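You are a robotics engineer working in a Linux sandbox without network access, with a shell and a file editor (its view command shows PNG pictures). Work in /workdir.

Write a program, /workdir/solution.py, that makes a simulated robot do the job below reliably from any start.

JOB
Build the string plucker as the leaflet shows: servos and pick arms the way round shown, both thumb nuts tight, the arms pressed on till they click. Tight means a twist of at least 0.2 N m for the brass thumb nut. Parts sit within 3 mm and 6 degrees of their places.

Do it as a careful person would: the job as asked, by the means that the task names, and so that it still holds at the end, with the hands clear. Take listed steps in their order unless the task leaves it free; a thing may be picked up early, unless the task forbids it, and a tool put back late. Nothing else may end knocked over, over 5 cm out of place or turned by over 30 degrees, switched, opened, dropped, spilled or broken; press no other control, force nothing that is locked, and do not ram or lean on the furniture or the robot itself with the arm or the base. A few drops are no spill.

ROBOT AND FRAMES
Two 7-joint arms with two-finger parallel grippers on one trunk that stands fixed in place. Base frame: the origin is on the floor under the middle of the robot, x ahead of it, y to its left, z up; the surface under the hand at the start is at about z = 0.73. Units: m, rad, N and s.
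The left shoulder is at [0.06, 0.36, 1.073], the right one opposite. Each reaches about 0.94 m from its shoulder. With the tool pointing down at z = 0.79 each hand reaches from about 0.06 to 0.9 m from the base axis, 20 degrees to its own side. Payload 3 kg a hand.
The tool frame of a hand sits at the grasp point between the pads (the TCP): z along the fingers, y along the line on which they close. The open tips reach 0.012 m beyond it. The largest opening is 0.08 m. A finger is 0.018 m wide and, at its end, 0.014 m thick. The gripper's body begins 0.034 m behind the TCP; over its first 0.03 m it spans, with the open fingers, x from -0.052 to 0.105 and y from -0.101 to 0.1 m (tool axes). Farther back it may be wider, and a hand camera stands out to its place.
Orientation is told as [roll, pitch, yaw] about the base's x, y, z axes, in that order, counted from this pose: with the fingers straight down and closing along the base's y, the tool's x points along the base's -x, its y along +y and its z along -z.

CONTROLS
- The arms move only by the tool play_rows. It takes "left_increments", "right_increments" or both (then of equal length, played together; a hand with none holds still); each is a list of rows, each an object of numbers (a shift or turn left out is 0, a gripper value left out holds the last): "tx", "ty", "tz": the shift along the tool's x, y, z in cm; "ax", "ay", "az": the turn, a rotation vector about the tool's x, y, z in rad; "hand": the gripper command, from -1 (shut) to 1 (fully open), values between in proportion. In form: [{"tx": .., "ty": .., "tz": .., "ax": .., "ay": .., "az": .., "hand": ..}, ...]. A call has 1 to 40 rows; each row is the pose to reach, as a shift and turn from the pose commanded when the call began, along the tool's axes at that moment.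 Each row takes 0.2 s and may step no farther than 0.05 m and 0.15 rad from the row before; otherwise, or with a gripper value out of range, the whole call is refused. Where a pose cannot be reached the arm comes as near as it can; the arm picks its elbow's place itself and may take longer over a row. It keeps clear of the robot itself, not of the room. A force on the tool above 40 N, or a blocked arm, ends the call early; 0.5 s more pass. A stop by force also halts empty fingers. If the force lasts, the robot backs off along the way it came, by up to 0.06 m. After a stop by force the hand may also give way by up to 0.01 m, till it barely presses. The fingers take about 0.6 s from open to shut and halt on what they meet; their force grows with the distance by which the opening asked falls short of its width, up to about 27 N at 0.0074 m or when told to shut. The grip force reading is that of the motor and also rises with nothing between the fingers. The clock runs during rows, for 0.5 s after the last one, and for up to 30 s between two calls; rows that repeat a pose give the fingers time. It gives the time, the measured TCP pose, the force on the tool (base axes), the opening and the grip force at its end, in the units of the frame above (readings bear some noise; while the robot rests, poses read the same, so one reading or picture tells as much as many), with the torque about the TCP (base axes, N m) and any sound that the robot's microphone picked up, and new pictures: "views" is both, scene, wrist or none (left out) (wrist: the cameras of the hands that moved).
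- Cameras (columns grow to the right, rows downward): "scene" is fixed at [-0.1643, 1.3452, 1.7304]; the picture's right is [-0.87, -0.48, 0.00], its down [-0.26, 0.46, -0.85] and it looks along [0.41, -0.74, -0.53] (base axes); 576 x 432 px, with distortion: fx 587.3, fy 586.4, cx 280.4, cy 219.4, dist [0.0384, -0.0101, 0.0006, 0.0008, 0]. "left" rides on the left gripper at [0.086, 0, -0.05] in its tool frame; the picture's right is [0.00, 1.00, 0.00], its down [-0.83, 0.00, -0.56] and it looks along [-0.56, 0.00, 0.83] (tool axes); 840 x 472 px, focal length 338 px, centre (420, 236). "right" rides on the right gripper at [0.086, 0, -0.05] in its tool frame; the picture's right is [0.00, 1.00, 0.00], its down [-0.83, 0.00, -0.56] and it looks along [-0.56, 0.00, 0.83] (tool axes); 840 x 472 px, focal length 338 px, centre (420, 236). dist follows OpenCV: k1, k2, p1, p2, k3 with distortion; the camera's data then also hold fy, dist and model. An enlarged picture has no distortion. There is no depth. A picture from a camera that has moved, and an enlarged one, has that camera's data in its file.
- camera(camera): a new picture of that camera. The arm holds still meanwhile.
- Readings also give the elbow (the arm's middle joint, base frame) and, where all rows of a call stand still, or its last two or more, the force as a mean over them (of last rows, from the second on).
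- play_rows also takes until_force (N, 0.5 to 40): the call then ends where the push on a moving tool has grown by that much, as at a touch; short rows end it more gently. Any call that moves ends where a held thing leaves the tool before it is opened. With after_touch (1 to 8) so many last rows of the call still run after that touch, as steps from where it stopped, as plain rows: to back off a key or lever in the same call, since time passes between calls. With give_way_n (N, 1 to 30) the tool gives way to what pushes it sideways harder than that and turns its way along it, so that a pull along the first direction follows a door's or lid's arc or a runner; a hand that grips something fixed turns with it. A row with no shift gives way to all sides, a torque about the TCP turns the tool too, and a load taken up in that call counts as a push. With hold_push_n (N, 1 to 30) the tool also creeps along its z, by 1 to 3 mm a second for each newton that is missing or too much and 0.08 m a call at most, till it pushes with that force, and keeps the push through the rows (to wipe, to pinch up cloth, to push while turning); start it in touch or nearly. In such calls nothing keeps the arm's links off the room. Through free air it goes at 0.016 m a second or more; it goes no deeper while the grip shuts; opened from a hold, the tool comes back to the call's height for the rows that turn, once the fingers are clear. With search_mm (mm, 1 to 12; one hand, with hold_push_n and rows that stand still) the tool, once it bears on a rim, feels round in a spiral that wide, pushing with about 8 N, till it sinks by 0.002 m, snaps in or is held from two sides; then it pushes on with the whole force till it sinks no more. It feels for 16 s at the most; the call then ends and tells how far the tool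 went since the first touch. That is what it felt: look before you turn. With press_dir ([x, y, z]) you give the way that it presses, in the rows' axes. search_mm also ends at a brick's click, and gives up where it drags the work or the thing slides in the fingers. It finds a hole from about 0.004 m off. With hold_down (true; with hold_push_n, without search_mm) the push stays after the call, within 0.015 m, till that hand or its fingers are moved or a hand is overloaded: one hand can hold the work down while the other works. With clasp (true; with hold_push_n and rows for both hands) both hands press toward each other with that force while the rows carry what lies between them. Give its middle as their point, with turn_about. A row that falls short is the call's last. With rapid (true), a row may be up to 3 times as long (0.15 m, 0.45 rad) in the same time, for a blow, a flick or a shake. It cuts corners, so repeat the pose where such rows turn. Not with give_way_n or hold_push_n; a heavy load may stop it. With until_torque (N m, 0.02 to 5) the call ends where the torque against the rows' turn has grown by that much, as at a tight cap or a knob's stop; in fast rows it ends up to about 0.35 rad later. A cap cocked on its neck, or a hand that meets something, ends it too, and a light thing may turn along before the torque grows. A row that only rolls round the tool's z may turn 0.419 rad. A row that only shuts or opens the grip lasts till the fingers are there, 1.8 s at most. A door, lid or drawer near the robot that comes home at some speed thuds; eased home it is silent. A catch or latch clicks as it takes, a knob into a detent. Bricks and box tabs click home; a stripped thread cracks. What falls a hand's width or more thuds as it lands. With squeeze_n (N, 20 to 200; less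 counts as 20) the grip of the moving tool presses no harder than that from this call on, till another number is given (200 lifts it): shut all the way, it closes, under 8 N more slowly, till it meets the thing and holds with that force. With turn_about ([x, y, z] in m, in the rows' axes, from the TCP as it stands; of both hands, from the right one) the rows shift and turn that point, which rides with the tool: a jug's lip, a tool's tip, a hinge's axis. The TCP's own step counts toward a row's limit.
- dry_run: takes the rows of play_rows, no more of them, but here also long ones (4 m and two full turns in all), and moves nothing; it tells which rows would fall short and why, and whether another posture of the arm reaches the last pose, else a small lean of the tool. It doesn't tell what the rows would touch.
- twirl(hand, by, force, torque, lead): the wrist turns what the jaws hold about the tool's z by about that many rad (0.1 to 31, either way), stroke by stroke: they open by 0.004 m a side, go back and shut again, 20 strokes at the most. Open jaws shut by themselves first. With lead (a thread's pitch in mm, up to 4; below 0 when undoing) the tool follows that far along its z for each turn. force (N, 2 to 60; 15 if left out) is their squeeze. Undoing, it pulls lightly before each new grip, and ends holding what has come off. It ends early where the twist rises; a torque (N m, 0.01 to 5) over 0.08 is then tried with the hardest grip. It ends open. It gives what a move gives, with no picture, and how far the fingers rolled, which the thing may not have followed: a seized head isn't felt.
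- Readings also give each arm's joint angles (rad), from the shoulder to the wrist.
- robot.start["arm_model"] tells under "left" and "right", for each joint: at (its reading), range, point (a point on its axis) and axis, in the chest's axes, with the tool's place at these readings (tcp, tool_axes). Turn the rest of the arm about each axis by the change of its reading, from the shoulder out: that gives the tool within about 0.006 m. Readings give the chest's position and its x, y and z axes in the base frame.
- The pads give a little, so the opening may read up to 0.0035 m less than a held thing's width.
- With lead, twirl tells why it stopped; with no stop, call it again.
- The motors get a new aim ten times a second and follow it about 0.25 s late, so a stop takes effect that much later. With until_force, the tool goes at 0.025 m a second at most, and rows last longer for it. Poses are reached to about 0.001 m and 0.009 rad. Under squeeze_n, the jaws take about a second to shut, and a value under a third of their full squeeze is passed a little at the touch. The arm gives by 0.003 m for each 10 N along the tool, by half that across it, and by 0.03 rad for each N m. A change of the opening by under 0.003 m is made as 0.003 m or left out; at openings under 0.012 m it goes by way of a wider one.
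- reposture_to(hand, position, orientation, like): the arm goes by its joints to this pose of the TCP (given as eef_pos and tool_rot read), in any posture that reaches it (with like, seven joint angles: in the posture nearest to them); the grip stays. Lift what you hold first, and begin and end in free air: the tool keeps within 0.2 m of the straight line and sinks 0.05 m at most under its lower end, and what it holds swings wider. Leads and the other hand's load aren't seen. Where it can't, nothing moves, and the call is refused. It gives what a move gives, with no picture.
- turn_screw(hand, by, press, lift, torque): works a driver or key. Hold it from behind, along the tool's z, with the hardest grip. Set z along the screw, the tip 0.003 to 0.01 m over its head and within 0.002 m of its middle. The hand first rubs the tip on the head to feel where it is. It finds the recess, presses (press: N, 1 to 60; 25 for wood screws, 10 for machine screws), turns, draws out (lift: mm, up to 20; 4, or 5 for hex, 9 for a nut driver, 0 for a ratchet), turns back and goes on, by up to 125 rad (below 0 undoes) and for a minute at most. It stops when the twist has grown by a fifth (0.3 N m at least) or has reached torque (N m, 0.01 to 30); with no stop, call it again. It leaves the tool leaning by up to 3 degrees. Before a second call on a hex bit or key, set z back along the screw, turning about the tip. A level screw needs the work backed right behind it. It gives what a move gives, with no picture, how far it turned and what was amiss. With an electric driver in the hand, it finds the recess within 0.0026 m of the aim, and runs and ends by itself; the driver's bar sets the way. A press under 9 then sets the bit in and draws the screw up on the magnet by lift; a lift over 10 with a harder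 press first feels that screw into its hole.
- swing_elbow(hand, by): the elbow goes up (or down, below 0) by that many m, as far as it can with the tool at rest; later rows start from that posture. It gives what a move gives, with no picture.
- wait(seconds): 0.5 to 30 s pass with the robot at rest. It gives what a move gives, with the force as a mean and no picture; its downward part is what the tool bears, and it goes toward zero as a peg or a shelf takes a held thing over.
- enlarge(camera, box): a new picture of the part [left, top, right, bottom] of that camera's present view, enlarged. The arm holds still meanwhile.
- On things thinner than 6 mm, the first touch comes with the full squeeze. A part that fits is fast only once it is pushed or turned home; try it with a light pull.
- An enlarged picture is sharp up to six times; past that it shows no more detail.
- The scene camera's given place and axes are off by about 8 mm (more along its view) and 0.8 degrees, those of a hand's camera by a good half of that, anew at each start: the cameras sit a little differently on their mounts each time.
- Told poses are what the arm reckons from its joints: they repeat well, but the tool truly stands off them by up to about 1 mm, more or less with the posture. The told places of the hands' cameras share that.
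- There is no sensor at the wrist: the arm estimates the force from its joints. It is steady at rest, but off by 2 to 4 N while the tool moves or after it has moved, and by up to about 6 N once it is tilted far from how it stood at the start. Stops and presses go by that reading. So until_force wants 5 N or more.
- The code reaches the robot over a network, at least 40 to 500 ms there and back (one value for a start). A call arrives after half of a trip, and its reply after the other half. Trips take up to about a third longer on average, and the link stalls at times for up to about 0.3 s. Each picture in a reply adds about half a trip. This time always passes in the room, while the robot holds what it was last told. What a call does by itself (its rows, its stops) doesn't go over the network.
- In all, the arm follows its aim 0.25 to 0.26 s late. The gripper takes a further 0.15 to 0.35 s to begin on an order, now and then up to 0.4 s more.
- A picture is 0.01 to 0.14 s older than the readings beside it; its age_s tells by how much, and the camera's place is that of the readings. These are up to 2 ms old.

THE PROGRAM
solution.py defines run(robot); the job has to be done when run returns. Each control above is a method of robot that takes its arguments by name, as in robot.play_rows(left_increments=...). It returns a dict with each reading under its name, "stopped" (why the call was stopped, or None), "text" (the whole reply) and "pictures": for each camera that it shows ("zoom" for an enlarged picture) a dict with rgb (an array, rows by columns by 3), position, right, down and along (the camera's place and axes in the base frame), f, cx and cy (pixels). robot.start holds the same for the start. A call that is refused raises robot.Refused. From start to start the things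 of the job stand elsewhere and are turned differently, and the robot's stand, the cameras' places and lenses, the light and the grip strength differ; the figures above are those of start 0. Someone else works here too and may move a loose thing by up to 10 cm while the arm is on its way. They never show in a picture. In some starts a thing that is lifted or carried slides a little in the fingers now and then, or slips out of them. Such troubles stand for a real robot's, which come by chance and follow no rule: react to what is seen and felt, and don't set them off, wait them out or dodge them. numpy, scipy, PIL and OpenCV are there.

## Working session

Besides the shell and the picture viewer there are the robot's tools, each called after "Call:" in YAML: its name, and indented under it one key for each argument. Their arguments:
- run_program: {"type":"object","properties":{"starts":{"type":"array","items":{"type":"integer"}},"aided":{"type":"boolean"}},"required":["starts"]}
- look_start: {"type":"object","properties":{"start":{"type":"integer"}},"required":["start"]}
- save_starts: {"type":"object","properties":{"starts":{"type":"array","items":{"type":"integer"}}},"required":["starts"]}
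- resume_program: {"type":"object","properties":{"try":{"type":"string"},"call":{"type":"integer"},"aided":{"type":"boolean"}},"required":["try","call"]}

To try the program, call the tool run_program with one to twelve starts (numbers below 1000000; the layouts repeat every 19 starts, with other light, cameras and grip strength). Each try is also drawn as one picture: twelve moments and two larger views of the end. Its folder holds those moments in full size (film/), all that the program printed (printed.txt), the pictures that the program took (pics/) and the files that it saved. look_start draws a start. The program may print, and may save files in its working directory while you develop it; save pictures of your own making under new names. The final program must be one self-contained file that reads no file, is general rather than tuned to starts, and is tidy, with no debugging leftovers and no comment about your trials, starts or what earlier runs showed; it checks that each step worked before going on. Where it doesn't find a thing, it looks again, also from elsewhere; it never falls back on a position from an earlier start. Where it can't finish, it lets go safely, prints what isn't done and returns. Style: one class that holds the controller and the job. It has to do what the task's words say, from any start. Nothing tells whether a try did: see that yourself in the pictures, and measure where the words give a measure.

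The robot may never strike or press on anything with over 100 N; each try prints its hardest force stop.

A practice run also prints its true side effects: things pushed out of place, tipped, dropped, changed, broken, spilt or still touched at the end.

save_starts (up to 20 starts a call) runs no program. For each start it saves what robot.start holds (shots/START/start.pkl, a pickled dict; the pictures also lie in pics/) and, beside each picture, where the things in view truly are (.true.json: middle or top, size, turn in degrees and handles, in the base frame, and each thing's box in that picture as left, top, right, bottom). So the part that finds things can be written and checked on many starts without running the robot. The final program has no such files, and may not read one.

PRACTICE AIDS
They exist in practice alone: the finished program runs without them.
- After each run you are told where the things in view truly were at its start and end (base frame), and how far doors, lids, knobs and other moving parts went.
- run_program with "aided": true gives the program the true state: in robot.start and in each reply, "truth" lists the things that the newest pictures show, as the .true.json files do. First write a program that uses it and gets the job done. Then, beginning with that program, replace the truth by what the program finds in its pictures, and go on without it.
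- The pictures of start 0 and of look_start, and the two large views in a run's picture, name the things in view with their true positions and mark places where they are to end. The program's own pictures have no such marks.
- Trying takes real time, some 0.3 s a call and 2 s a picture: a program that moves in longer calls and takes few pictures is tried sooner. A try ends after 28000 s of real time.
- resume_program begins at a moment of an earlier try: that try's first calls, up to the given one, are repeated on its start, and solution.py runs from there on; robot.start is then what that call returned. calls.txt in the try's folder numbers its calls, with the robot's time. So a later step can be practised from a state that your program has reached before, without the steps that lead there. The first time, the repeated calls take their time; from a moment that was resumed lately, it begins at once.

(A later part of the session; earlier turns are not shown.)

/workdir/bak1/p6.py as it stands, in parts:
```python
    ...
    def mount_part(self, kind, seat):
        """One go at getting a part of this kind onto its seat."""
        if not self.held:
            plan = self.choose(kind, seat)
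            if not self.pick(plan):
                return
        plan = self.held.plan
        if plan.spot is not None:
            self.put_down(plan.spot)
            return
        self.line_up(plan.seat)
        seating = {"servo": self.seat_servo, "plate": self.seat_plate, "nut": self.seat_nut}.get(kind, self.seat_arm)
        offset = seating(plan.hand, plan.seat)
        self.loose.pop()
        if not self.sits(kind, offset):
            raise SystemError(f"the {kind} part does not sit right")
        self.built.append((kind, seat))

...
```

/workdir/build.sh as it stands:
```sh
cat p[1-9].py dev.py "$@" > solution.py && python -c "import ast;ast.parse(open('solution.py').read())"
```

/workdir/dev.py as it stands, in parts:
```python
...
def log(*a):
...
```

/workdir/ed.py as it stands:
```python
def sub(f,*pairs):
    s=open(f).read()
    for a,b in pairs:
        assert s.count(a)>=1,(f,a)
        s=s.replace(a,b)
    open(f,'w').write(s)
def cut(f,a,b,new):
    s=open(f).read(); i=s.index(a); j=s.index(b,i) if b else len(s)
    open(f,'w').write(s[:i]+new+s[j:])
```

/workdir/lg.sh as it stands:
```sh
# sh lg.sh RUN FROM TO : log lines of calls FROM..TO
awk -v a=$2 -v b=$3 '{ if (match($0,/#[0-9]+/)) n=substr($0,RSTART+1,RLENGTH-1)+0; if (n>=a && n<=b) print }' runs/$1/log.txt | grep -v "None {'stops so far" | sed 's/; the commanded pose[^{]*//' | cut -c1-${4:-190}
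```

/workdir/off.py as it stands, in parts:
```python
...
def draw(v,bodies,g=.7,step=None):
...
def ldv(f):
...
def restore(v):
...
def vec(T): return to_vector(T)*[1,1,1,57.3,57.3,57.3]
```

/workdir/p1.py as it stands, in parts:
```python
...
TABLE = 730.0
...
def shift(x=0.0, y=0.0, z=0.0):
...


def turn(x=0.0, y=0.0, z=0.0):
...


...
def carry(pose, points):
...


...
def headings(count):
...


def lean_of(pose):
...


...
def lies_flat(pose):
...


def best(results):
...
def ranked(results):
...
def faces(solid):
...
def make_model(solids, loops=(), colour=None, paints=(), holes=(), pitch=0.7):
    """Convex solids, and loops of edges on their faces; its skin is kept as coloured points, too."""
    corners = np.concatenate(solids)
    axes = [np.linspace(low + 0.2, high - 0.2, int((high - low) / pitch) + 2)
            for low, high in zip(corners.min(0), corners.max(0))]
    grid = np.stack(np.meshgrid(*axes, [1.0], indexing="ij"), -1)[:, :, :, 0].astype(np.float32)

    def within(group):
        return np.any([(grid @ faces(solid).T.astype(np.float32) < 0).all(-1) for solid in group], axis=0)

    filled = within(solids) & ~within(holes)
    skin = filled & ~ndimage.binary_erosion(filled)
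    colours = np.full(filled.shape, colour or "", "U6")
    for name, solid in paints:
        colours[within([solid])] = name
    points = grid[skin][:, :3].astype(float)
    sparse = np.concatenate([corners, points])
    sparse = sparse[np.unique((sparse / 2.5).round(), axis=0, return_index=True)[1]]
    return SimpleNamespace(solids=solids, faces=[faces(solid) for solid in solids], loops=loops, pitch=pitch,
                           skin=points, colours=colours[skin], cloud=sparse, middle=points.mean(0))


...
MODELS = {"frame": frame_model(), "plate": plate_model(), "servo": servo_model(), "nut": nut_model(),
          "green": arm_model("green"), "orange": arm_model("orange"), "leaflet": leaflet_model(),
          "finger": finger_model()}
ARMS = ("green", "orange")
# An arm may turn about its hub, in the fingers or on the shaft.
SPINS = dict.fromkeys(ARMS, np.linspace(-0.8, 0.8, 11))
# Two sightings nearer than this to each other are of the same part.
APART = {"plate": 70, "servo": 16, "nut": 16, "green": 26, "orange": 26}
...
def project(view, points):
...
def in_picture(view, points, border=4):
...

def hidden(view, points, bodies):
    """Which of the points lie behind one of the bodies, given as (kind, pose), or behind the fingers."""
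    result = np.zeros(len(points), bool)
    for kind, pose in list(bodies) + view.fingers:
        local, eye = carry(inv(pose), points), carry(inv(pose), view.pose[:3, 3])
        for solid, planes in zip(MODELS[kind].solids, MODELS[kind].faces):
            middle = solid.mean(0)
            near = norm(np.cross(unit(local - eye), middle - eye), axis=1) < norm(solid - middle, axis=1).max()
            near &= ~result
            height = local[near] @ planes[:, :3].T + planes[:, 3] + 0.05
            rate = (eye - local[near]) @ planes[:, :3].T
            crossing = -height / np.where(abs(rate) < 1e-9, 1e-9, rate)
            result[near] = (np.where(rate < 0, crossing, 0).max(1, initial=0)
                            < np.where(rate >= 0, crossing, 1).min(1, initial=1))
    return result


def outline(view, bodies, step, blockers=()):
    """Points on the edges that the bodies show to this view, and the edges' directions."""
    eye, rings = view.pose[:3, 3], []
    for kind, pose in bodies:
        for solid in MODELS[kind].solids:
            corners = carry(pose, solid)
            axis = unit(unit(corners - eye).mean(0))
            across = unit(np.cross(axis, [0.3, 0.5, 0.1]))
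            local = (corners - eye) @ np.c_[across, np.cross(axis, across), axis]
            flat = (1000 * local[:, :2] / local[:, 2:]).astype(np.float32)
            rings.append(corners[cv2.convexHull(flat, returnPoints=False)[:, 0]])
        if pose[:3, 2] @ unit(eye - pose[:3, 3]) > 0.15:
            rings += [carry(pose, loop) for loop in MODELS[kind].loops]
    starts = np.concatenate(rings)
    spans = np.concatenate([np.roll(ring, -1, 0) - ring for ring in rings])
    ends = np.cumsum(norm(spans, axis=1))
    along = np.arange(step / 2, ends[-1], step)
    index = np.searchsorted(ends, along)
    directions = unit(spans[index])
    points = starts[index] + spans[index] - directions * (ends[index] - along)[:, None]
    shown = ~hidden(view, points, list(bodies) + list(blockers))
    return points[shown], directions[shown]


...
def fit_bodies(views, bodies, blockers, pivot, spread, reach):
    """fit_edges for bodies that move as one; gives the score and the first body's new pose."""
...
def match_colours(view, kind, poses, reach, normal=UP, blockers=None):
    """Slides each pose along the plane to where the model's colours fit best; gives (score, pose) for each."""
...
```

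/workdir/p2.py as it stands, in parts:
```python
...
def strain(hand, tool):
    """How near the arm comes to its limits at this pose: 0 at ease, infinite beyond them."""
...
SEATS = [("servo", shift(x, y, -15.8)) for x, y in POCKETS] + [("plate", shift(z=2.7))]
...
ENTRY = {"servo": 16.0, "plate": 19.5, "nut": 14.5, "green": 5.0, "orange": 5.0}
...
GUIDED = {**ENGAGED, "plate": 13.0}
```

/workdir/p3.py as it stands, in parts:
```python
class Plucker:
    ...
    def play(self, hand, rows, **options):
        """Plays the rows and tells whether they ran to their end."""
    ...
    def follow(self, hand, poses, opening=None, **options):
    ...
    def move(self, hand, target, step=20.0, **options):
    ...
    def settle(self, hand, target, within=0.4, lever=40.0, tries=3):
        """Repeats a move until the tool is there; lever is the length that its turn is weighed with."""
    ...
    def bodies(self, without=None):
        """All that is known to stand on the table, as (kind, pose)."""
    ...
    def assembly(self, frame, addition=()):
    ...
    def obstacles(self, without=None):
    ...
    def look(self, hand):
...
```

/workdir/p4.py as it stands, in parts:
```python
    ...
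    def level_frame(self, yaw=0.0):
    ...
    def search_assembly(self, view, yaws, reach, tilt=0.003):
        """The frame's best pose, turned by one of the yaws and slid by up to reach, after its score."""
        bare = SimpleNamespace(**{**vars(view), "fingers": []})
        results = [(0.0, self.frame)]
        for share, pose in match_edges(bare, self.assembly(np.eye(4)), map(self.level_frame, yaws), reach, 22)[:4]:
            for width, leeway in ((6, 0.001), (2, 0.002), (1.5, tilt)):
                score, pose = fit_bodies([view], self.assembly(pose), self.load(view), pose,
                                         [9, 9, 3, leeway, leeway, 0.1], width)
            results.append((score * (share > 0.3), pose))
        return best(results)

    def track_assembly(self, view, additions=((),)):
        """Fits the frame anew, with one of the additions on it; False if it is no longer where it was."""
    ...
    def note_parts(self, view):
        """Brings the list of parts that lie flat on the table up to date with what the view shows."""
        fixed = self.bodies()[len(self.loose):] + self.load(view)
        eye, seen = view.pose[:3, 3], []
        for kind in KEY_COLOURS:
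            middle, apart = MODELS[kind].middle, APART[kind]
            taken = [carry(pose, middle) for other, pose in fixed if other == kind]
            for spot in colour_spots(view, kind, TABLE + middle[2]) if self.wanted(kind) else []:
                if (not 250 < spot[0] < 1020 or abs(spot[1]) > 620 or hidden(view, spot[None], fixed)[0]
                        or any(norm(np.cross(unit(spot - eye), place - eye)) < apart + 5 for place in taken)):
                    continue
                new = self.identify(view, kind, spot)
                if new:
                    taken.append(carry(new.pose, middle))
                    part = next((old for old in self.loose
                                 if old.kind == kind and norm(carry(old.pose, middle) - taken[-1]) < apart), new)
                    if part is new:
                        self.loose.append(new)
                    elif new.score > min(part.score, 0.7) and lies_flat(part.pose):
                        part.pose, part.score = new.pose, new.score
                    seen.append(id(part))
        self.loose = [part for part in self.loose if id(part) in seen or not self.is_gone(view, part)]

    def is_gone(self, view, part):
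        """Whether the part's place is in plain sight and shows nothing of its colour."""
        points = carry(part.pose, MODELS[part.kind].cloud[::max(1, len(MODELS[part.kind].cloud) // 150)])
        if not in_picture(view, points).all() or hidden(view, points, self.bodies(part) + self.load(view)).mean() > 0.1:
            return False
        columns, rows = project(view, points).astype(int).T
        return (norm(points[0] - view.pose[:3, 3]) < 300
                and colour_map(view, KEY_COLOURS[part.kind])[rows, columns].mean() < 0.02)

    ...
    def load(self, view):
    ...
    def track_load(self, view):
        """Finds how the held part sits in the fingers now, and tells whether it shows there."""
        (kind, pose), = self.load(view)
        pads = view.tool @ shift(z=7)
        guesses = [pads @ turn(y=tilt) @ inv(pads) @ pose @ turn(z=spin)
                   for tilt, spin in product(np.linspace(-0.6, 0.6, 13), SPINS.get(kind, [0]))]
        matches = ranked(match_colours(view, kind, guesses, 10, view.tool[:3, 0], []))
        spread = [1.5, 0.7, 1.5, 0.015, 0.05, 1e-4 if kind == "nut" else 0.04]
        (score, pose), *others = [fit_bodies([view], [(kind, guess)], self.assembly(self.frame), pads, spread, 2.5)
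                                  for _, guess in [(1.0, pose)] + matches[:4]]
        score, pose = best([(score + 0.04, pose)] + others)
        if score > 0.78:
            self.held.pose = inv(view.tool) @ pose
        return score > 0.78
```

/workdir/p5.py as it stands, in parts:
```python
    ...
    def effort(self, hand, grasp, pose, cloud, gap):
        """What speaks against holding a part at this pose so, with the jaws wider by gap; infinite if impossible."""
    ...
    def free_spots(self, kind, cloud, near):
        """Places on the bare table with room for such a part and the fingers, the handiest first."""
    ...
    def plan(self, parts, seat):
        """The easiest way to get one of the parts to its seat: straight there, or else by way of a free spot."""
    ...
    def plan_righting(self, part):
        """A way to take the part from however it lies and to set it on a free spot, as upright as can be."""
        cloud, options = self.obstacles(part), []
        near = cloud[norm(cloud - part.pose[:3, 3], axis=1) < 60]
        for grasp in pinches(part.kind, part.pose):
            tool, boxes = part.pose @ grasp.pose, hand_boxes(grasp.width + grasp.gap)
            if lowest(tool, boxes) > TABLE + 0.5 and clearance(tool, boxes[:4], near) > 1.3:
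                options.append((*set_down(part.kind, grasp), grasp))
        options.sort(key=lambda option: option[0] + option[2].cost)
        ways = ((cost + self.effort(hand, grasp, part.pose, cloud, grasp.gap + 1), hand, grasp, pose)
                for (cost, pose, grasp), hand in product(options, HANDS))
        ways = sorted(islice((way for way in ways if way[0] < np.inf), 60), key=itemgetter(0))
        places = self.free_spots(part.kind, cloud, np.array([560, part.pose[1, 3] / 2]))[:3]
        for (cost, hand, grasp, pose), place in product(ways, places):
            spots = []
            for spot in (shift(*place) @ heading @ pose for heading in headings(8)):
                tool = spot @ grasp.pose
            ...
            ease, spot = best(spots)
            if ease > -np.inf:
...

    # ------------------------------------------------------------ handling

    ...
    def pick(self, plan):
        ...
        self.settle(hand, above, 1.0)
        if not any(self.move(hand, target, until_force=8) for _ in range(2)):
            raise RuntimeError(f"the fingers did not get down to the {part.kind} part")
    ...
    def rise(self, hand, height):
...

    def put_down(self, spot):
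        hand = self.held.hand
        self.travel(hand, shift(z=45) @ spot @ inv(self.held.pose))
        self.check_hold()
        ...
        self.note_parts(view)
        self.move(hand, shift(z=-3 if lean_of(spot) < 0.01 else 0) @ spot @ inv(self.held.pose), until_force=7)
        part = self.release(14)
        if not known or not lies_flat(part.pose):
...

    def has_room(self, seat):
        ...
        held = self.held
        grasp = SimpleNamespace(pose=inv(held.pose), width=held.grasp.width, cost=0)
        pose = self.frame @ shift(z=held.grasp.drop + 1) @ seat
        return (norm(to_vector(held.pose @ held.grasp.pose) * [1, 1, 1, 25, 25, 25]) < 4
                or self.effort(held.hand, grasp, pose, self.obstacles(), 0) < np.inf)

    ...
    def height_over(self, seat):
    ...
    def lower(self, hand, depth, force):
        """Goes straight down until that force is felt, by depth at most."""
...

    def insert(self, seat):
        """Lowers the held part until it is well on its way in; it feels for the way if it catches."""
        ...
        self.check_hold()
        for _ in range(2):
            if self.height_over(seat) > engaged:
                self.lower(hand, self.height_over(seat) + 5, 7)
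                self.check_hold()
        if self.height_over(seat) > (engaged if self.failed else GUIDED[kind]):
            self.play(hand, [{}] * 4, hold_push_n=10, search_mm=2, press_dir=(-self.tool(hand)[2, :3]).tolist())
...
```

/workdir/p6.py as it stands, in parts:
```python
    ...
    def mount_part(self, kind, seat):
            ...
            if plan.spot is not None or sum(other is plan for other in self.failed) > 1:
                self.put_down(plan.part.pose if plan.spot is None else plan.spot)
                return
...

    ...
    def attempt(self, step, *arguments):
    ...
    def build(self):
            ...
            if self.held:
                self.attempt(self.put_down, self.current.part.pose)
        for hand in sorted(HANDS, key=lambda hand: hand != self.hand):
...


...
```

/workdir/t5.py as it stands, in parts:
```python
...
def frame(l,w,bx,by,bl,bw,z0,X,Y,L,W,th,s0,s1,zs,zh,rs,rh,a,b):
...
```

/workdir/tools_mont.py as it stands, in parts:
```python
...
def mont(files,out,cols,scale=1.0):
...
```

View /workdir/v/b.png

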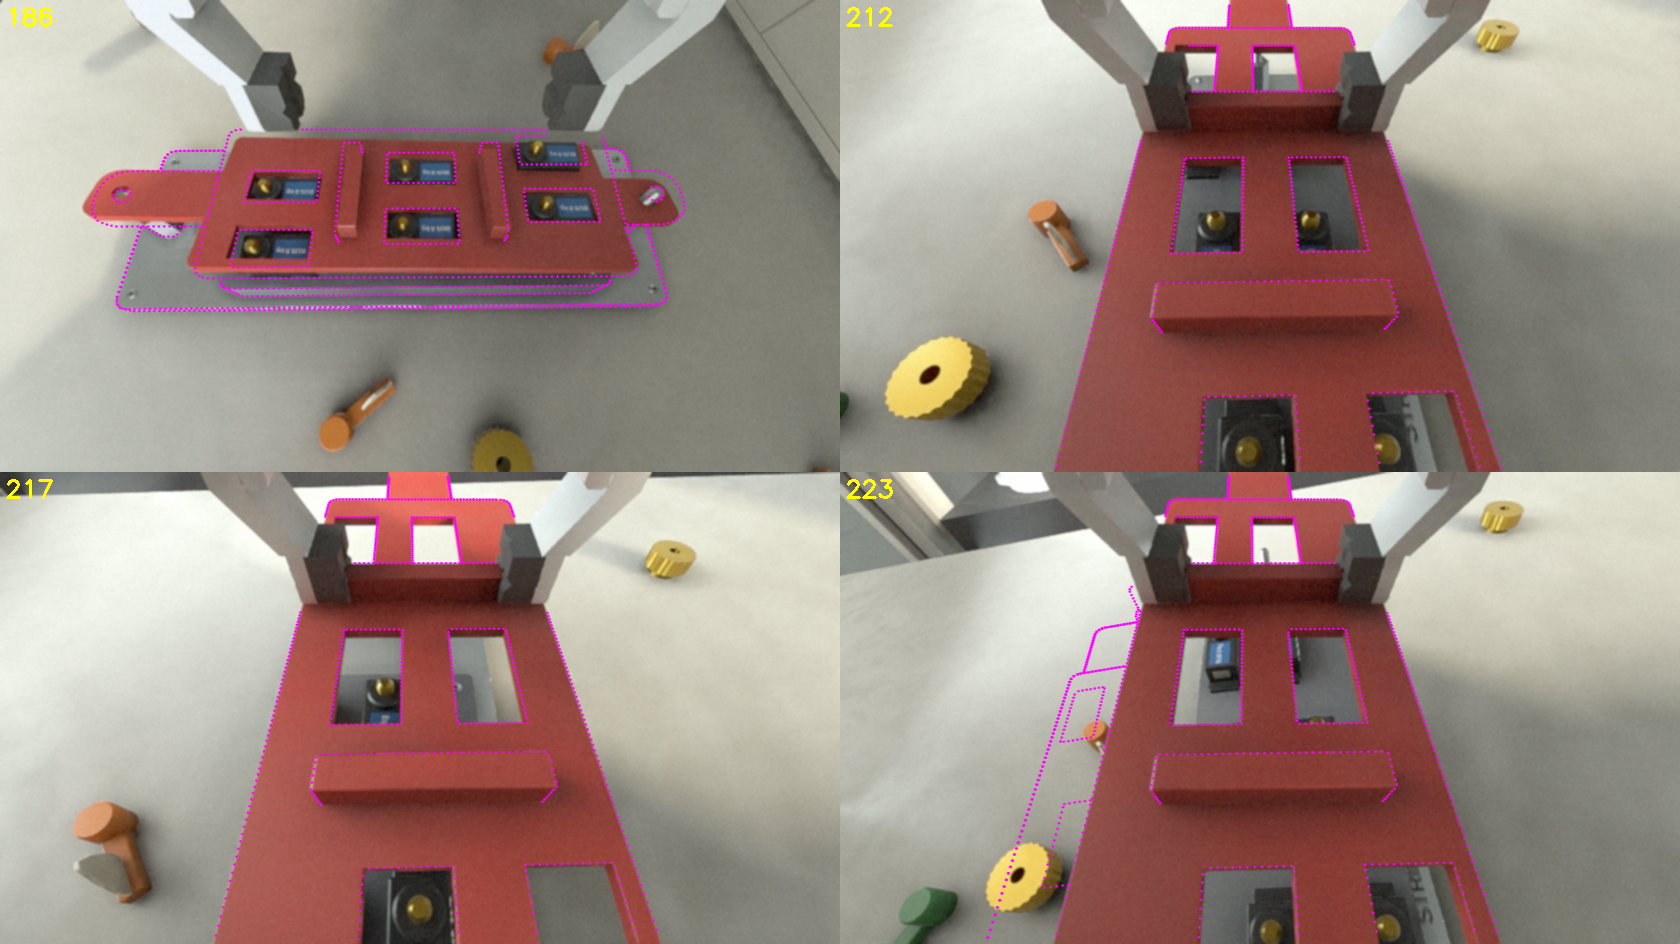

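```bash
cd /workdir && export OPENBLAS_NUM_THREADS=1; cat > ld.py <<'E'
"""python ld.py RUN/n ... : crops round the load, raw | tracked"""
from off import *
ims=[]
for a in sys.argv[1:]:
    r,n=a.split('/'); v=ldv(f'runs/{r}/v{int(n):03d}.pkl'); s=restore(v); ok=s.track_load(v)
    c=project(v,carry(v.tool,np.array([0,0,8.]))); c=(np.array(v.image.shape[1::-1])-c).astype(int); h=int(v.focal*.33)
    for b in ([],s.load(v)):
        im=np.pad(draw(v,b),((400,400),(400,400),(0,0)))[400+c[1]-h:400+c[1]+h,400+c[0]-h:400+c[0]+h]; im=cv2.resize(im,(330,330)); cv2.putText(im,a[-7:]+str(ok),(5,20),0,.6,(255,255,0),2); ims.append(im)
mont(ims,'v/a.png',4,1)
E
python ld.py 032_start216/542 032_start216/545 032_start218/647 032_start218/655; sh lg.sh 032_start218 658 680
```

```text
#658 t=1544 14 o(678,-246,32)1.00 right cost 5.59 w 14 tilt 0.2 False cpu 169.06
  #664 pick True o(678,-246,38)0.95 z 729.44 [ 0.36 -0.   -0.09  0.06  0.26  0.29]
  #666 load [0.98, 0.64, 0.56, 0.65, 0.8] [ 0.15 -0.03  0.03 -0.24  0.81  0.97] op 13.0
  #666 frame [0.7, 0.7, 0.71] [ 0.58  0.06 -1.45  0.55  0.14  0.36]
  #669 load [0.97, 0.83, 0.67, 0.88, 0.64] [ 0.56 -0.1  -0.17 -0.4   0.53  0.58] op 13.0
  #669 frame [0.79, 0.78, 0.79] [-0.1   0.16  0.65  0.27  0.24 -0.12]
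  #674 lined [ 0.68 -0.64  5.74  0.28 -0.26 -0.17]
  #675 inserted 1.95
  #678 frame [0.71, 0.7, 0.71] [-0.22  0.05  0.33  0.29  0.12 -0.12]
  #678 inspect [0.94] [-0.58 -0.06  2.6  -0.06  0.41  0.31] True
```

View /workdir/v/a.png

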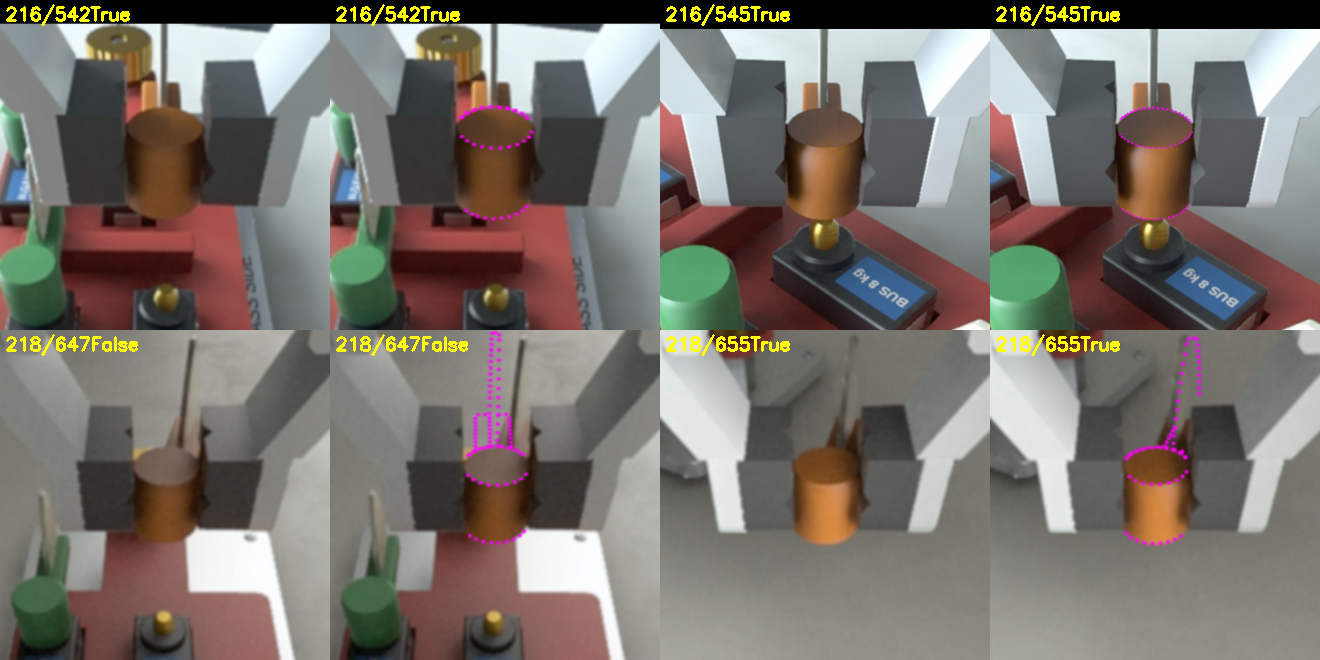

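```bash
cd /workdir && export OPENBLAS_NUM_THREADS=1 && cat > /tmp/e.py <<'E'
import sys; sys.path.insert(0,'.')
from ed import *
sub('p1.py',("""# An arm may turn about its hub, in the fingers or on the shaft.
SPINS = dict.fromkeys(ARMS, np.linspace(-0.8, 0.8, 11))
""","""# An arm may turn about its hub: by the first five of these angles in the fingers, by any of them on the shaft.
SPINS = dict.fromkeys(ARMS, sorted(np.linspace(-0.8, 0.8, 11), key=abs))
"""),
("""    return SimpleNamespace(solids=solids, faces=[faces(solid) for solid in solids], loops=loops, pitch=pitch,
                           skin=points, colours=colours[skin], cloud=sparse, middle=points.mean(0))""",
"""    return SimpleNamespace(solids=solids, faces=[faces(solid) for solid in solids], loops=loops, holes=holes,
                           pitch=pitch, skin=points, colours=colours[skin], cloud=sparse, middle=points.mean(0))"""),
('''def hidden(view, points, bodies):''','''def show_through(hole, eye, points):
    """Which of the points the eye, above the hole, sees below it."""
    low, high = hole.min(0), hole.max(0)
    rays = (points - eye) / np.minimum(points[:, 2:] - eye[2], -1e-6)
    crossings = np.array([eye + rays * (z - eye[2]) for z in (low[2], high[2])])
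    return ((crossings > low) & (crossings < high))[..., :2].all((0, 2)) & (points[:, 2] < low[2])


def hidden(view, points, bodies):'''),
("""        for solid, planes in zip(MODELS[kind].solids, MODELS[kind].faces):
""","""        settled = np.any([result] + [show_through(hole, eye, local) for hole in MODELS[kind].holes], axis=0)
        for solid, planes in zip(MODELS[kind].solids, MODELS[kind].faces):
"""),
("            near &= ~result\n","            near &= ~(settled | result)\n"))
sub('p4.py',
("""            results.append((score * (share > 0.3), pose))
""","""            shown = in_picture(view, outline(view, self.assembly(pose), 5, self.load(view))[0]).sum()
            results.append((score * (share > 0.3 and shown > 80), pose))
"""),
("""        guesses = [pads @ turn(y=tilt) @ inv(pads) @ pose @ turn(z=spin)
                   for tilt, spin in product(np.linspace(-0.6, 0.6, 13), SPINS.get(kind, [0]))]
        matches = ranked(match_colours(view, kind, guesses, 10, view.tool[:3, 0], []))
""","""        spun = [pose @ turn(z=spin) for spin in SPINS.get(kind, [0])[:5]]
        tilted = [pads @ turn(y=tilt) @ inv(pads) @ guess for tilt, guess in product(np.linspace(-0.6, 0.6, 13), spun)]
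        matches = [guess for _, guess in ranked(match_colours(view, kind, tilted, 10, view.tool[:3, 0], []))]
"""),
("for _, guess in [(1.0, pose)] + matches[:4]]","for guess in spun + matches[:4]]"),
("elif new.score > min(part.score, 0.7) and lies_flat(part.pose):","elif new.score * in_sight(view, new, fixed) > min(part.score, 0.7) and lies_flat(part.pose):"),
("""        points = carry(part.pose, MODELS[part.kind].cloud[::max(1, len(MODELS[part.kind].cloud) // 150)])
        if not in_picture(view, points).all() or hidden(view, points, self.bodies(part) + self.load(view)).mean() > 0.1:
            return False
""","""        points = carry(part.pose, MODELS[part.kind].cloud)
        if not in_picture(view, points).all() or in_sight(view, part, self.bodies(part) + self.load(view)) < 0.9:
            return False
"""))
sub('p1.py',('''def outline(view, bodies''','''def in_sight(view, part, bodies):
    """The share of the part that is in the picture and not behind the bodies."""
    cloud = MODELS[part.kind].cloud
    points = carry(part.pose, cloud[::1 + len(cloud) // 200])
    return (in_picture(view, points) & ~hidden(view, points, bodies)).mean()


def outline(view, bodies'''))
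cut('p5.py','        places = self.free_spots(part.kind, cloud, np.array([560, part.pose[1, 3] / 2]))[:3]','    # ------------------------------------------------------------ handling','''        for cost, hand, grasp, pose in ways:
            spot = self.find_spot(hand, grasp, part, pose)
            if spot is not None:
                return SimpleNamespace(cost=cost, part=part, hand=hand, grasp=grasp, seat=None, spot=spot)
        return None

    def find_spot(self, hand, grasp, part, pose):
        """That pose, moved to a free spot where the hand can let go of the part and take it anew; else None."""
        cloud = self.obstacles(part)
        for place in self.free_spots(part.kind, cloud, np.array([560, part.pose[1, 3] / 2]))[:3]:
            spots = []
            for spot in (shift(*place) @ heading @ pose for heading in headings(8)):
                tool = spot @ grasp.pose
                from_other_side = min(strain(hand, tool @ turn(y=-1.5 * tool[2, 0])), 2)
                spots.append((-self.effort(hand, grasp, spot, cloud, 11) - from_other_side, spot))
            ease, spot = best(spots)
            if ease > -np.inf:
                return spot
        return None

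''')
sub('p5.py',("self.move(hand, target, until_force=8)","self.move(hand, target, 3.0, until_force=8)"),
("""    def put_down(self, spot):
        hand = self.held.hand
""","""    def actual_grasp(self):
        return SimpleNamespace(pose=inv(self.held.pose), width=self.held.grasp.width, cost=0)

    def put_down(self, spot=None):
        \"\"\"Sets the held part down at the spot, else at a free one, else where it was taken from.\"\"\"
        hand, part = self.held.hand, self.current.part
        spot = self.find_spot(hand, self.actual_grasp(), part, shift(z=TABLE)) if spot is None else spot
        spot = part.pose if spot is None else spot
"""),
("""        self.move(hand, shift(z=-3 if lean_of(spot) < 0.01 else 0) @ spot @ inv(self.held.pose), until_force=7)
""","""        target = shift(z=-2 if lean_of(spot) < 0.01 else 0) @ spot @ inv(self.held.pose)
        self.move(hand, shift(z=9) @ target, until_force=7)
        self.move(hand, target, 1.5, until_force=7)
"""),
("""        grasp = SimpleNamespace(pose=inv(held.pose), width=held.grasp.width, cost=0)
        pose = self.frame""","""        pose = self.frame"""),
("self.effort(held.hand, grasp, pose, self.obstacles(), 0)","self.effort(held.hand, self.actual_grasp(), pose, self.obstacles(), 0)"),
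("""    def insert(self, seat):""","""    def wriggle(self, hand):
        \"\"\"Moves the plate round on the studs in ever smaller circles, which leaves it in the middle of their play.\"\"\"
        centre = shift(z=2.5) @ self.tool(hand)
        self.follow(hand, [shift(radius * np.cos(angle), radius * np.sin(angle)) @ centre
                           for angle, radius in enumerate([0, 0, *np.linspace(1.8, 0, 32)])])

    def insert(self, seat):"""),
("""        for _ in range(2):
            if self.height_over(seat) > engaged:
""","""        for go in range(3 if kind == "plate" else 2):
            if self.height_over(seat) > engaged:
                if go and kind == "plate":
                    self.wriggle(hand)
"""),
("(engaged if self.failed else GUIDED[kind]):","engaged:"))
sub('p6.py',("self.put_down(plan.part.pose if plan.spot is None else plan.spot)","self.put_down(plan.spot)"),
("self.attempt(self.put_down, self.current.part.pose)","self.attempt(self.put_down)"))
E
python /tmp/e.py; python lint.py; cat > t24.py <<'E'
from off import *
import re
# frame tracking with the plate held, and arm loads
for run in sorted(glob.glob('runs/032_*')):
    L=open(run+'/log.txt').read().split('\n'); kind=None; o=[]
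    for l in L:
        m=re.match(r'#\d+ t=\d+ \d+ (\w)',l)
        if m: kind=m[1]
        m=re.match(r'  #(\d+) load',l)
        if m and kind=='p':
            v=ldv(f'{run}/v{int(m[1]):03d}.pkl'); s=restore(v); s.track_load(v); f0=s.frame
            if run.endswith('227') and int(m[1])>212: continue
            sc=fit_bodies([v], s.assembly(s.level_frame()), s.load(v), s.level_frame(),[4, 4, 1.5, 0.003, 0.003, 0.04], 5)[0]
            ok=s.track_assembly(v); shown=in_picture(v, outline(v, s.assembly(s.frame), 5, s.load(v))[0]).sum()
            old=[x for x in L if x.startswith('  #%s frame'%m[1])]
            print(run[-3:],m[1],s.held.grasp.width,ok,'%.2f'%sc,shown,vec(inv(f0)@s.frame),old[0][12:] if old else '')
E
python t24.py; python ld.py 032_start216/542 032_start218/647 032_start218/655 032_start221/504
```

```text
1558 lines 82157 chars
unused __init__
unused in free_spots {'self'}
212 188 74 True 0.87 352 [ 0.03  0.54  0.36  0.01 -0.09 -0.03]  [0.88, 0.88, 0.88] [ 0.06  0.56  0.63 -0.33 -0.08 -0.01]
212 190 74 True 0.90 371 [-0.06  0.2  -0.24  0.35 -0.04 -0.03]  [0.94, 0.94, 0.94] [-0.09  0.24  0.06 -0.   -0.02  0.  ]
213 162 74 True 0.81 383 [-0.07 -1.33 -0.22  0.16 -0.16  0.  ]  [0.76, 0.76, 0.78] [-0.07 -1.21  0.25 -0.57 -0.1  -0.02]
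213 164 74 True 0.80 373 [-0.06  0.   -0.37  0.75 -0.08  0.02]  [0.75, 0.75, 0.75] [-0.06  0.09  0.04  0.05 -0.03  0.02]
214 184 74 True 0.89 321 [ 0.15 -1.85  0.82 -0.1   0.18 -0.3 ]  [1.0, 1.0, 1.0] [ 0.18 -1.9   0.97  0.02  0.2  -0.3 ]
214 186 74 True 0.86 316 [-0.01  0.02 -0.2  -0.06 -0.01  0.01]  [1.0, 1.0, 1.0] [ 0.25 -0.04 -0.    0.    0.09  0.01]
215 162 74 True 0.86 392 [ 0.91 -0.73  0.75  0.06  0.27 -0.17]  [0.85, 0.86, 0.86] [ 0.92 -0.74  0.78  0.13  0.28 -0.18]
215 164 74 True 0.83 301 [-0.01  0.38 -0.28 -0.05  0.    0.02]  [0.83, 0.83, 0.83] [-0.02  0.38 -0.27 -0.05  0.    0.01]
216 167 8 True 0.91 354 [-0.11  0.04 -0.03 -0.17 -0.06 -0.02]  [0.91, 0.91, 0.91] [-0.05  0.04 -0.05 -0.17 -0.05 -0.02]
216 169 8 True 0.89 328 [-0.07  0.    0.26  0.15 -0.03  0.  ]  [0.91, 0.91, 0.91] [-0.01 -0.03  0.37  0.24 -0.    0.01]
218 177 8 True 0.83 383 [-0.14  0.27 -0.14 -0.18 -0.13 -0.06]  [0.84, 0.83, 0.84] [ 0.3   0.16  0.04 -0.03  0.07 -0.08]
218 179 8 True 0.91 375 [-0.56  0.02 -0.01 -0.17 -0.13  0.  ]  [0.99, 0.99, 0.99] [-0.31 -0.02  0.2  -0.12  0.02  0.01]
221 186 8 True 0.85 360 [ 0.39 -0.09 -0.42 -0.03 -0.3  -0.1 ]  [0.9, 0.9, 0.9] [ 0.95 -0.09 -0.24 -0.08 -0.06 -0.13]
221 188 8 True 0.89 366 [-0.62 -0.09 -0.23  0.06 -0.3   0.03]  [0.95, 0.95, 0.95] [-0.12 -0.11 -0.04 -0.01 -0.09  0.01]
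222 152 8 True 0.88 354 [-0.05 -0.08  0.44 -0.16 -0.    0.02]  [0.89, 0.89, 0.89] [-0.19 -0.09  0.51 -0.09 -0.06 -0.01]
222 154 8 True 0.89 334 [ 0.12  0.38 -0.19 -0.05  0.05  0.03]  [0.93, 0.93, 0.93] [ 0.17  0.37 -0.15  0.    0.06  0.03]
224 264 8 True 0.89 384 [ 1.12 -1.16  0.62 -0.17  0.21 -0.14]  [0.91, 0.91, 0.91] [ 1.52 -1.14  0.77 -0.28  0.4  -0.14]
224 266 8 True 0.88 385 [-0.14  0.27 -0.15  0.08 -0.13 -0.03]  [0.91, 0.91, 0.91] [ 0.2   0.3   0.   -0.03  0.04 -0.03]
225 160 74 True 0.74 339 [-2.1  -0.04  0.64  0.19 -0.05  0.28]  [0.74, 0.73, 0.75] [-2.05  0.02  0.77  0.03 -0.02  0.27]
225 162 74 True 0.85 368 [-0.21  0.   -0.24  0.23 -0.03 -0.02]  [0.83, 0.85, 0.85] [-0.09  0.07 -0.13  0.04  0.02 -0.04]
226 153 74 True 0.77 358 [-0.05  0.46  0.16  0.07 -0.14  0.  ]  [0.75, 0.75, 0.76] [-0.01  0.53  0.39 -0.23 -0.12 -0.01]
226 155 74 True 0.82 351 [-0.08 -0.14 -0.18  0.34 -0.06  0.01]  [0.83, 0.83, 0.83] [ 0.06 -0.1   0.02  0.13  0.01 -0.02]
227 174 74 True 0.81 362 [ 0.17 -0.71 -0.45 -0.2   0.05  0.29]  [0.83, 0.83, 0.83] [ 0.3  -0.73 -0.39 -0.39  0.04  0.29]
227 176 74 True 0.82 373 [-0.01  0.13 -0.02  0.35 -0.02 -0.03]  [0.84, 0.84, 0.84] [-0.33  0.14  0.12  0.07 -0.13  0.  ]
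227 212 48 True 0.84 109 [ 1.06  0.12  0.29 -0.29  0.02 -0.12]  [0.0, 0.0, 0.95] [ 0.  0.  0.  0. -0.  0.]
```

View /workdir/v/a.png

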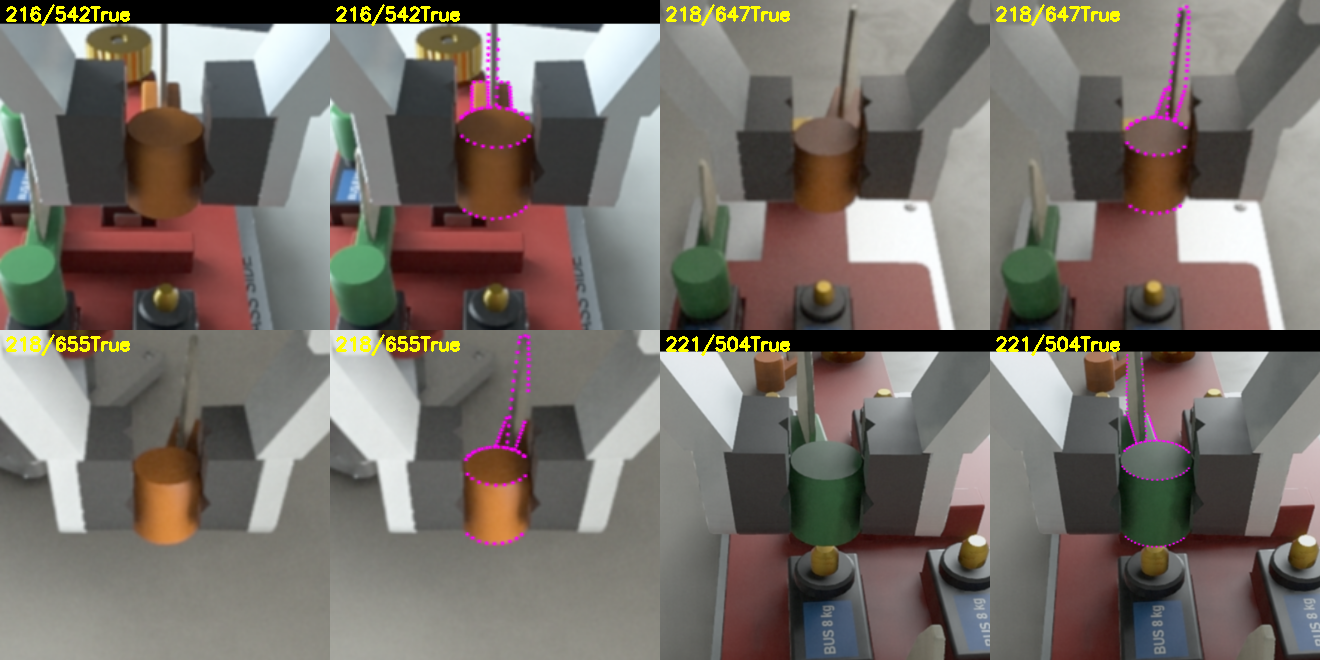

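```bash
cd /workdir && export OPENBLAS_NUM_THREADS=1; for d in runs/032*; do grep -A12 ' t=[0-9]* 6 p' $d/log.txt | grep 'inserted\|press\|search\|lined' | cut -c1-170 | tr '\n' ' '; echo $d; done; cat > s3.py <<'E'
def go(s):
    hand=s.held.hand; seat=SEATS[6][1]
    for k,off in enumerate([(0,0),(0,1.2),(0,-1.2),(1.2,0),(-1.2,0),(1,1),(-1,-1),(1,-1),(-1,1)]):
        v=s.look(hand); s.track_load(v); f0=s.frame; s.track_assembly(v)
        over=lambda h: s.frame@shift(*off,ENTRY['plate']+h)@seat@inv(s.held.pose)
        s.move(hand,over(3)); s.settle(hand,over(1.5),.3,140,4); hs=[]
        for go in range(4):
            if s.height_over(seat)>10.2:
                if go: s.wriggle(hand); hs.append('w%.1f'%s.height_over(seat))
                s.lower(hand,s.height_over(seat)+5,7); hs.append('%.1f'%s.height_over(seat))
        print(off,*hs,'| frame moved before',vec(inv(f0)@s.frame)[[0,1,5]])
        s.rise(hand,25-s.height_over(seat))
E
python resume2.py s3.py runs/032_start227/v176.pkl runs/023_start84/v269.pkl
```

```text
  #195 lined [ 0.09  0.37 21.43  0.2   0.18  0.12]   #196 inserted 7.62 runs/032_start212
  #169 lined [ 0.   -0.1  21.38 -0.17 -0.1   0.06]   #170 inserted 6.38 runs/032_start213
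  #191 lined [-0.17 -0.17 20.74  0.06 -0.01 -0.15]   #193 inserted 5.77 runs/032_start214
  #169 lined [ 0.5  -0.08 21.38  0.03 -0.13  0.16]   #170 inserted 7.38 runs/032_start215
  #174 lined [-0.77 -0.75 20.63  0.09 -0.18  0.3 ]   #175 inserted 10.02 runs/032_start216
  #184 lined [-0.7   0.33 21.07 -0.1  -0.37  0.3 ]   #185 inserted 6.91 runs/032_start218
  #193 lined [ 0.33  0.35 20.28  0.29 -0.17 -0.15]   #194 inserted 7.75 runs/032_start221
  #159 lined [-0.23  0.59 20.7   0.28 -0.21 -0.14]   #160 inserted 6.97 runs/032_start222
  #271 lined [ 0.07 -0.72 20.36 -0.33  0.02  0.01]   #272 inserted 11.09   #283 press 12 left lean 0.01 False runs/032_start224
  #167 lined [ 0.45 -0.48 20.32 -0.39  0.04  0.22]   #169 inserted 7.52 runs/032_start225
  #160 lined [ 0.15  0.51 20.33  0.14 -0.1  -0.11]   #162 inserted 11.43   #171 press 12 left lean 0.00 False runs/032_start226
  #181 lined [-0.17  0.28 21.02 -0.39 -0.13 -0.12]   #183 inserted 11.82   #192 press 12 right lean 0.00 False runs/032_start227
```

Call:
resume_program:
  try: "032_start227"
  call: 176

```text
start 227: the program ran to its end; ended at 584 s after 114 calls; force stops 0; side effects: pl clamp is still touched; picture: runs/033_start227/film.png
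truly, at the start (base frame, m): plucker frame middle [0.555, -0.108, 0.753], turned 177.0 degrees; clamp plate middle [0.775, -0.04, 0.737], turned -90.0 degrees; mini servo middle [0.452, 0.015, 0.749], turned -7.0 degrees; mini servo middle [0.745, 0.282, 0.749], turned -45.0 degrees; mini servo middle [0.584, 0.062, 0.749], turned 139.0 degrees; mini servo middle [0.636, 0.376, 0.749], turned 171.0 degrees; mini servo middle [0.714, 0.222, 0.749], turned 7.0 degrees; mini servo middle [0.588, 0.012, 0.749], turned -15.0 degrees; pick arm middle [0.746, -0.26, 0.743], turned 117.0 degrees; pick arm middle [0.69, 0.027, 0.743], turned 7.0 degrees; pick arm middle [0.534, -0.204, 0.743], turned 36.0 degrees; pick arm middle [0.612, -0.279, 0.743], turned -28.0 degrees; pick arm middle [0.803, -0.287, 0.743], turned 117.0 degrees; pick arm middle [0.683, -0.283, 0.743], turned 52.0 degrees; brass thumb nut middle [0.375, 0.081, 0.737], turned 76.0 degrees; brass thumb nut middle [0.595, -0.228, 0.737], turned -127.0 degrees
truly, at the end (base frame, m): plucker frame middle [0.554, -0.108, 0.753], turned 177.0 degrees; clamp plate middle [0.555, -0.111, 0.789], turned 177.0 degrees; mini servo middle [0.502, -0.102, 0.758], turned 176.0 degrees; mini servo middle [0.5, -0.134, 0.758], turned 177.0 degrees; mini servo middle [0.633, -0.121, 0.758], turned 176.0 degrees; mini servo middle [0.567, -0.127, 0.758], turned 177.0 degrees; mini servo middle [0.569, -0.096, 0.758], turned 177.0 degrees; mini servo middle [0.635, -0.089, 0.758], turned 177.0 degrees; pick arm middle [0.746, -0.26, 0.743], turned 117.0 degrees; pick arm middle [0.69, 0.027, 0.743], turned 7.0 degrees; pick arm middle [0.534, -0.204, 0.743], turned 36.0 degrees; pick arm middle [0.612, -0.279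, 0.743], turned -28.0 degrees; pick arm middle [0.803, -0.287, 0.743], turned 117.0 degrees; pick arm middle [0.683, -0.283, 0.743], turned 52.0 degrees; brass thumb nut middle [0.595, -0.228, 0.737], turned -127.0 degrees; purple lead middle [0.721, 0.522, 0.76]
(0, 0) 11.8 w13.9 7.3 | frame moved before [-0.17 -0.2  -0.03]
(0, 1.2) 10.6 w13.5 7.6 | frame moved before [-0.34  0.01  0.05]
(0, -1.2) 17.9 w20.6 18.2 w20.0 18.2 w20.8 17.8 | frame moved before [ 0.29  0.06 -0.02]
(1.2, 0) 12.4 w14.5 10.2 w12.5 7.2 | frame moved before [0.04 0.25 0.02]
(-1.2, 0) 12.1 w14.3 12.2 w14.4 12.0 w14.3 12.0 | frame moved before [ 0.44 -0.35  0.03]
(1, 1) 11.4 w14.1 10.4 w14.1 7.2 | frame moved before [-0.06 -0.04 -0.04]
(-1, -1) 11.9 w13.6 12.0 w14.6 11.8 w14.2 11.6 | frame moved before [ 0.18 -0.1  -0.04]
(1, -1) 11.7 w14.4 11.4 w14.0 11.7 w13.2 11.8 | frame moved before [-0.28  0.11 -0.01]
(-1, 1) 17.4 w19.4 12.0 w14.8 12.2 w14.5 12.0 | frame moved before [ 0.71 -0.55  0.03]
```

```bash
cd /workdir && export OPENBLAS_NUM_THREADS=1; sed -i 's/centre = shift(z=2.5) @ self.tool(hand)/centre = shift(z=-1.5) @ self.tool(hand)/' p5.py; python resume2.py s3.py runs/032_start227/v176.pkl runs/023_start84/v269.pkl runs/032_start226/v155.pkl
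```

```text
(no output)
```

Call:
resume_program:
  try: "032_start227"
  call: 176

```text
start 227: the program ran to its end; ended at 516 s after 98 calls; force stops 0; side effects: pl clamp is still touched; picture: runs/034_start227/film.png
truly, at the start (base frame, m): plucker frame middle [0.555, -0.108, 0.753], turned 177.0 degrees; clamp plate middle [0.775, -0.04, 0.737], turned -90.0 degrees; mini servo middle [0.452, 0.015, 0.749], turned -7.0 degrees; mini servo middle [0.745, 0.282, 0.749], turned -45.0 degrees; mini servo middle [0.584, 0.062, 0.749], turned 139.0 degrees; mini servo middle [0.636, 0.376, 0.749], turned 171.0 degrees; mini servo middle [0.714, 0.222, 0.749], turned 7.0 degrees; mini servo middle [0.588, 0.012, 0.749], turned -15.0 degrees; pick arm middle [0.746, -0.26, 0.743], turned 117.0 degrees; pick arm middle [0.69, 0.027, 0.743], turned 7.0 degrees; pick arm middle [0.534, -0.204, 0.743], turned 36.0 degrees; pick arm middle [0.612, -0.279, 0.743], turned -28.0 degrees; pick arm middle [0.803, -0.287, 0.743], turned 117.0 degrees; pick arm middle [0.683, -0.283, 0.743], turned 52.0 degrees; brass thumb nut middle [0.375, 0.081, 0.737], turned 76.0 degrees; brass thumb nut middle [0.595, -0.228, 0.737], turned -127.0 degrees
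truly, at the end (base frame, m): plucker frame middle [0.554, -0.109, 0.753], turned 176.0 degrees; clamp plate middle [0.555, -0.113, 0.789], turned 176.0 degrees; mini servo middle [0.502, -0.104, 0.758], turned 176.0 degrees; mini servo middle [0.5, -0.135, 0.758], turned 177.0 degrees; mini servo middle [0.633, -0.122, 0.758], turned 176.0 degrees; mini servo middle [0.567, -0.128, 0.758], turned 176.0 degrees; mini servo middle [0.569, -0.097, 0.758], turned 176.0 degrees; mini servo middle [0.635, -0.091, 0.758], turned 176.0 degrees; pick arm middle [0.746, -0.26, 0.743], turned 117.0 degrees; pick arm middle [0.69, 0.027, 0.743], turned 7.0 degrees; pick arm middle [0.534, -0.204, 0.743], turned 36.0 degrees; pick arm middle [0.612, -0.279, 0.743], turned -28.0 degrees; pick arm middle [0.803, -0.287, 0.743], turned 117.0 degrees; pick arm middle [0.683, -0.283, 0.743], turned 52.0 degrees; brass thumb nut middle [0.595, -0.228, 0.737], turned -127.0 degrees; purple lead middle [0.721, 0.522, 0.76]
(0, 0) 7.5 | frame moved before [-0.08 -0.12 -0.02]
(0, 1.2) 10.4 w10.2 7.4 | frame moved before [0.09 0.06 0.01]
(0, -1.2) 11.4 w11.0 10.4 w9.9 9.3 | frame moved before [-0.18  0.13 -0.  ]
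(1.2, 0) 11.7 w9.9 7.6 | frame moved before [ 0.26 -0.08 -0.01]
(-1.2, 0) 12.4 w10.7 7.6 | frame moved before [ 0.7   0.04 -0.13]
(1, 1) 12.0 w11.8 11.7 w11.7 11.7 w11.7 11.5 | frame moved before [-0.23 -0.18  0.07]
(-1, -1) 17.6 w16.4 10.8 w9.3 7.4 | frame moved before [ 0.68  1.08 -0.21]
(1, -1) 17.7 w16.2 7.7 | frame moved before [-0.25 -0.28 -0.01]
(-1, 1) 12.0 w11.8 11.3 w11.0 9.8 | frame moved before [-0.2  -0.16  0.02]
```

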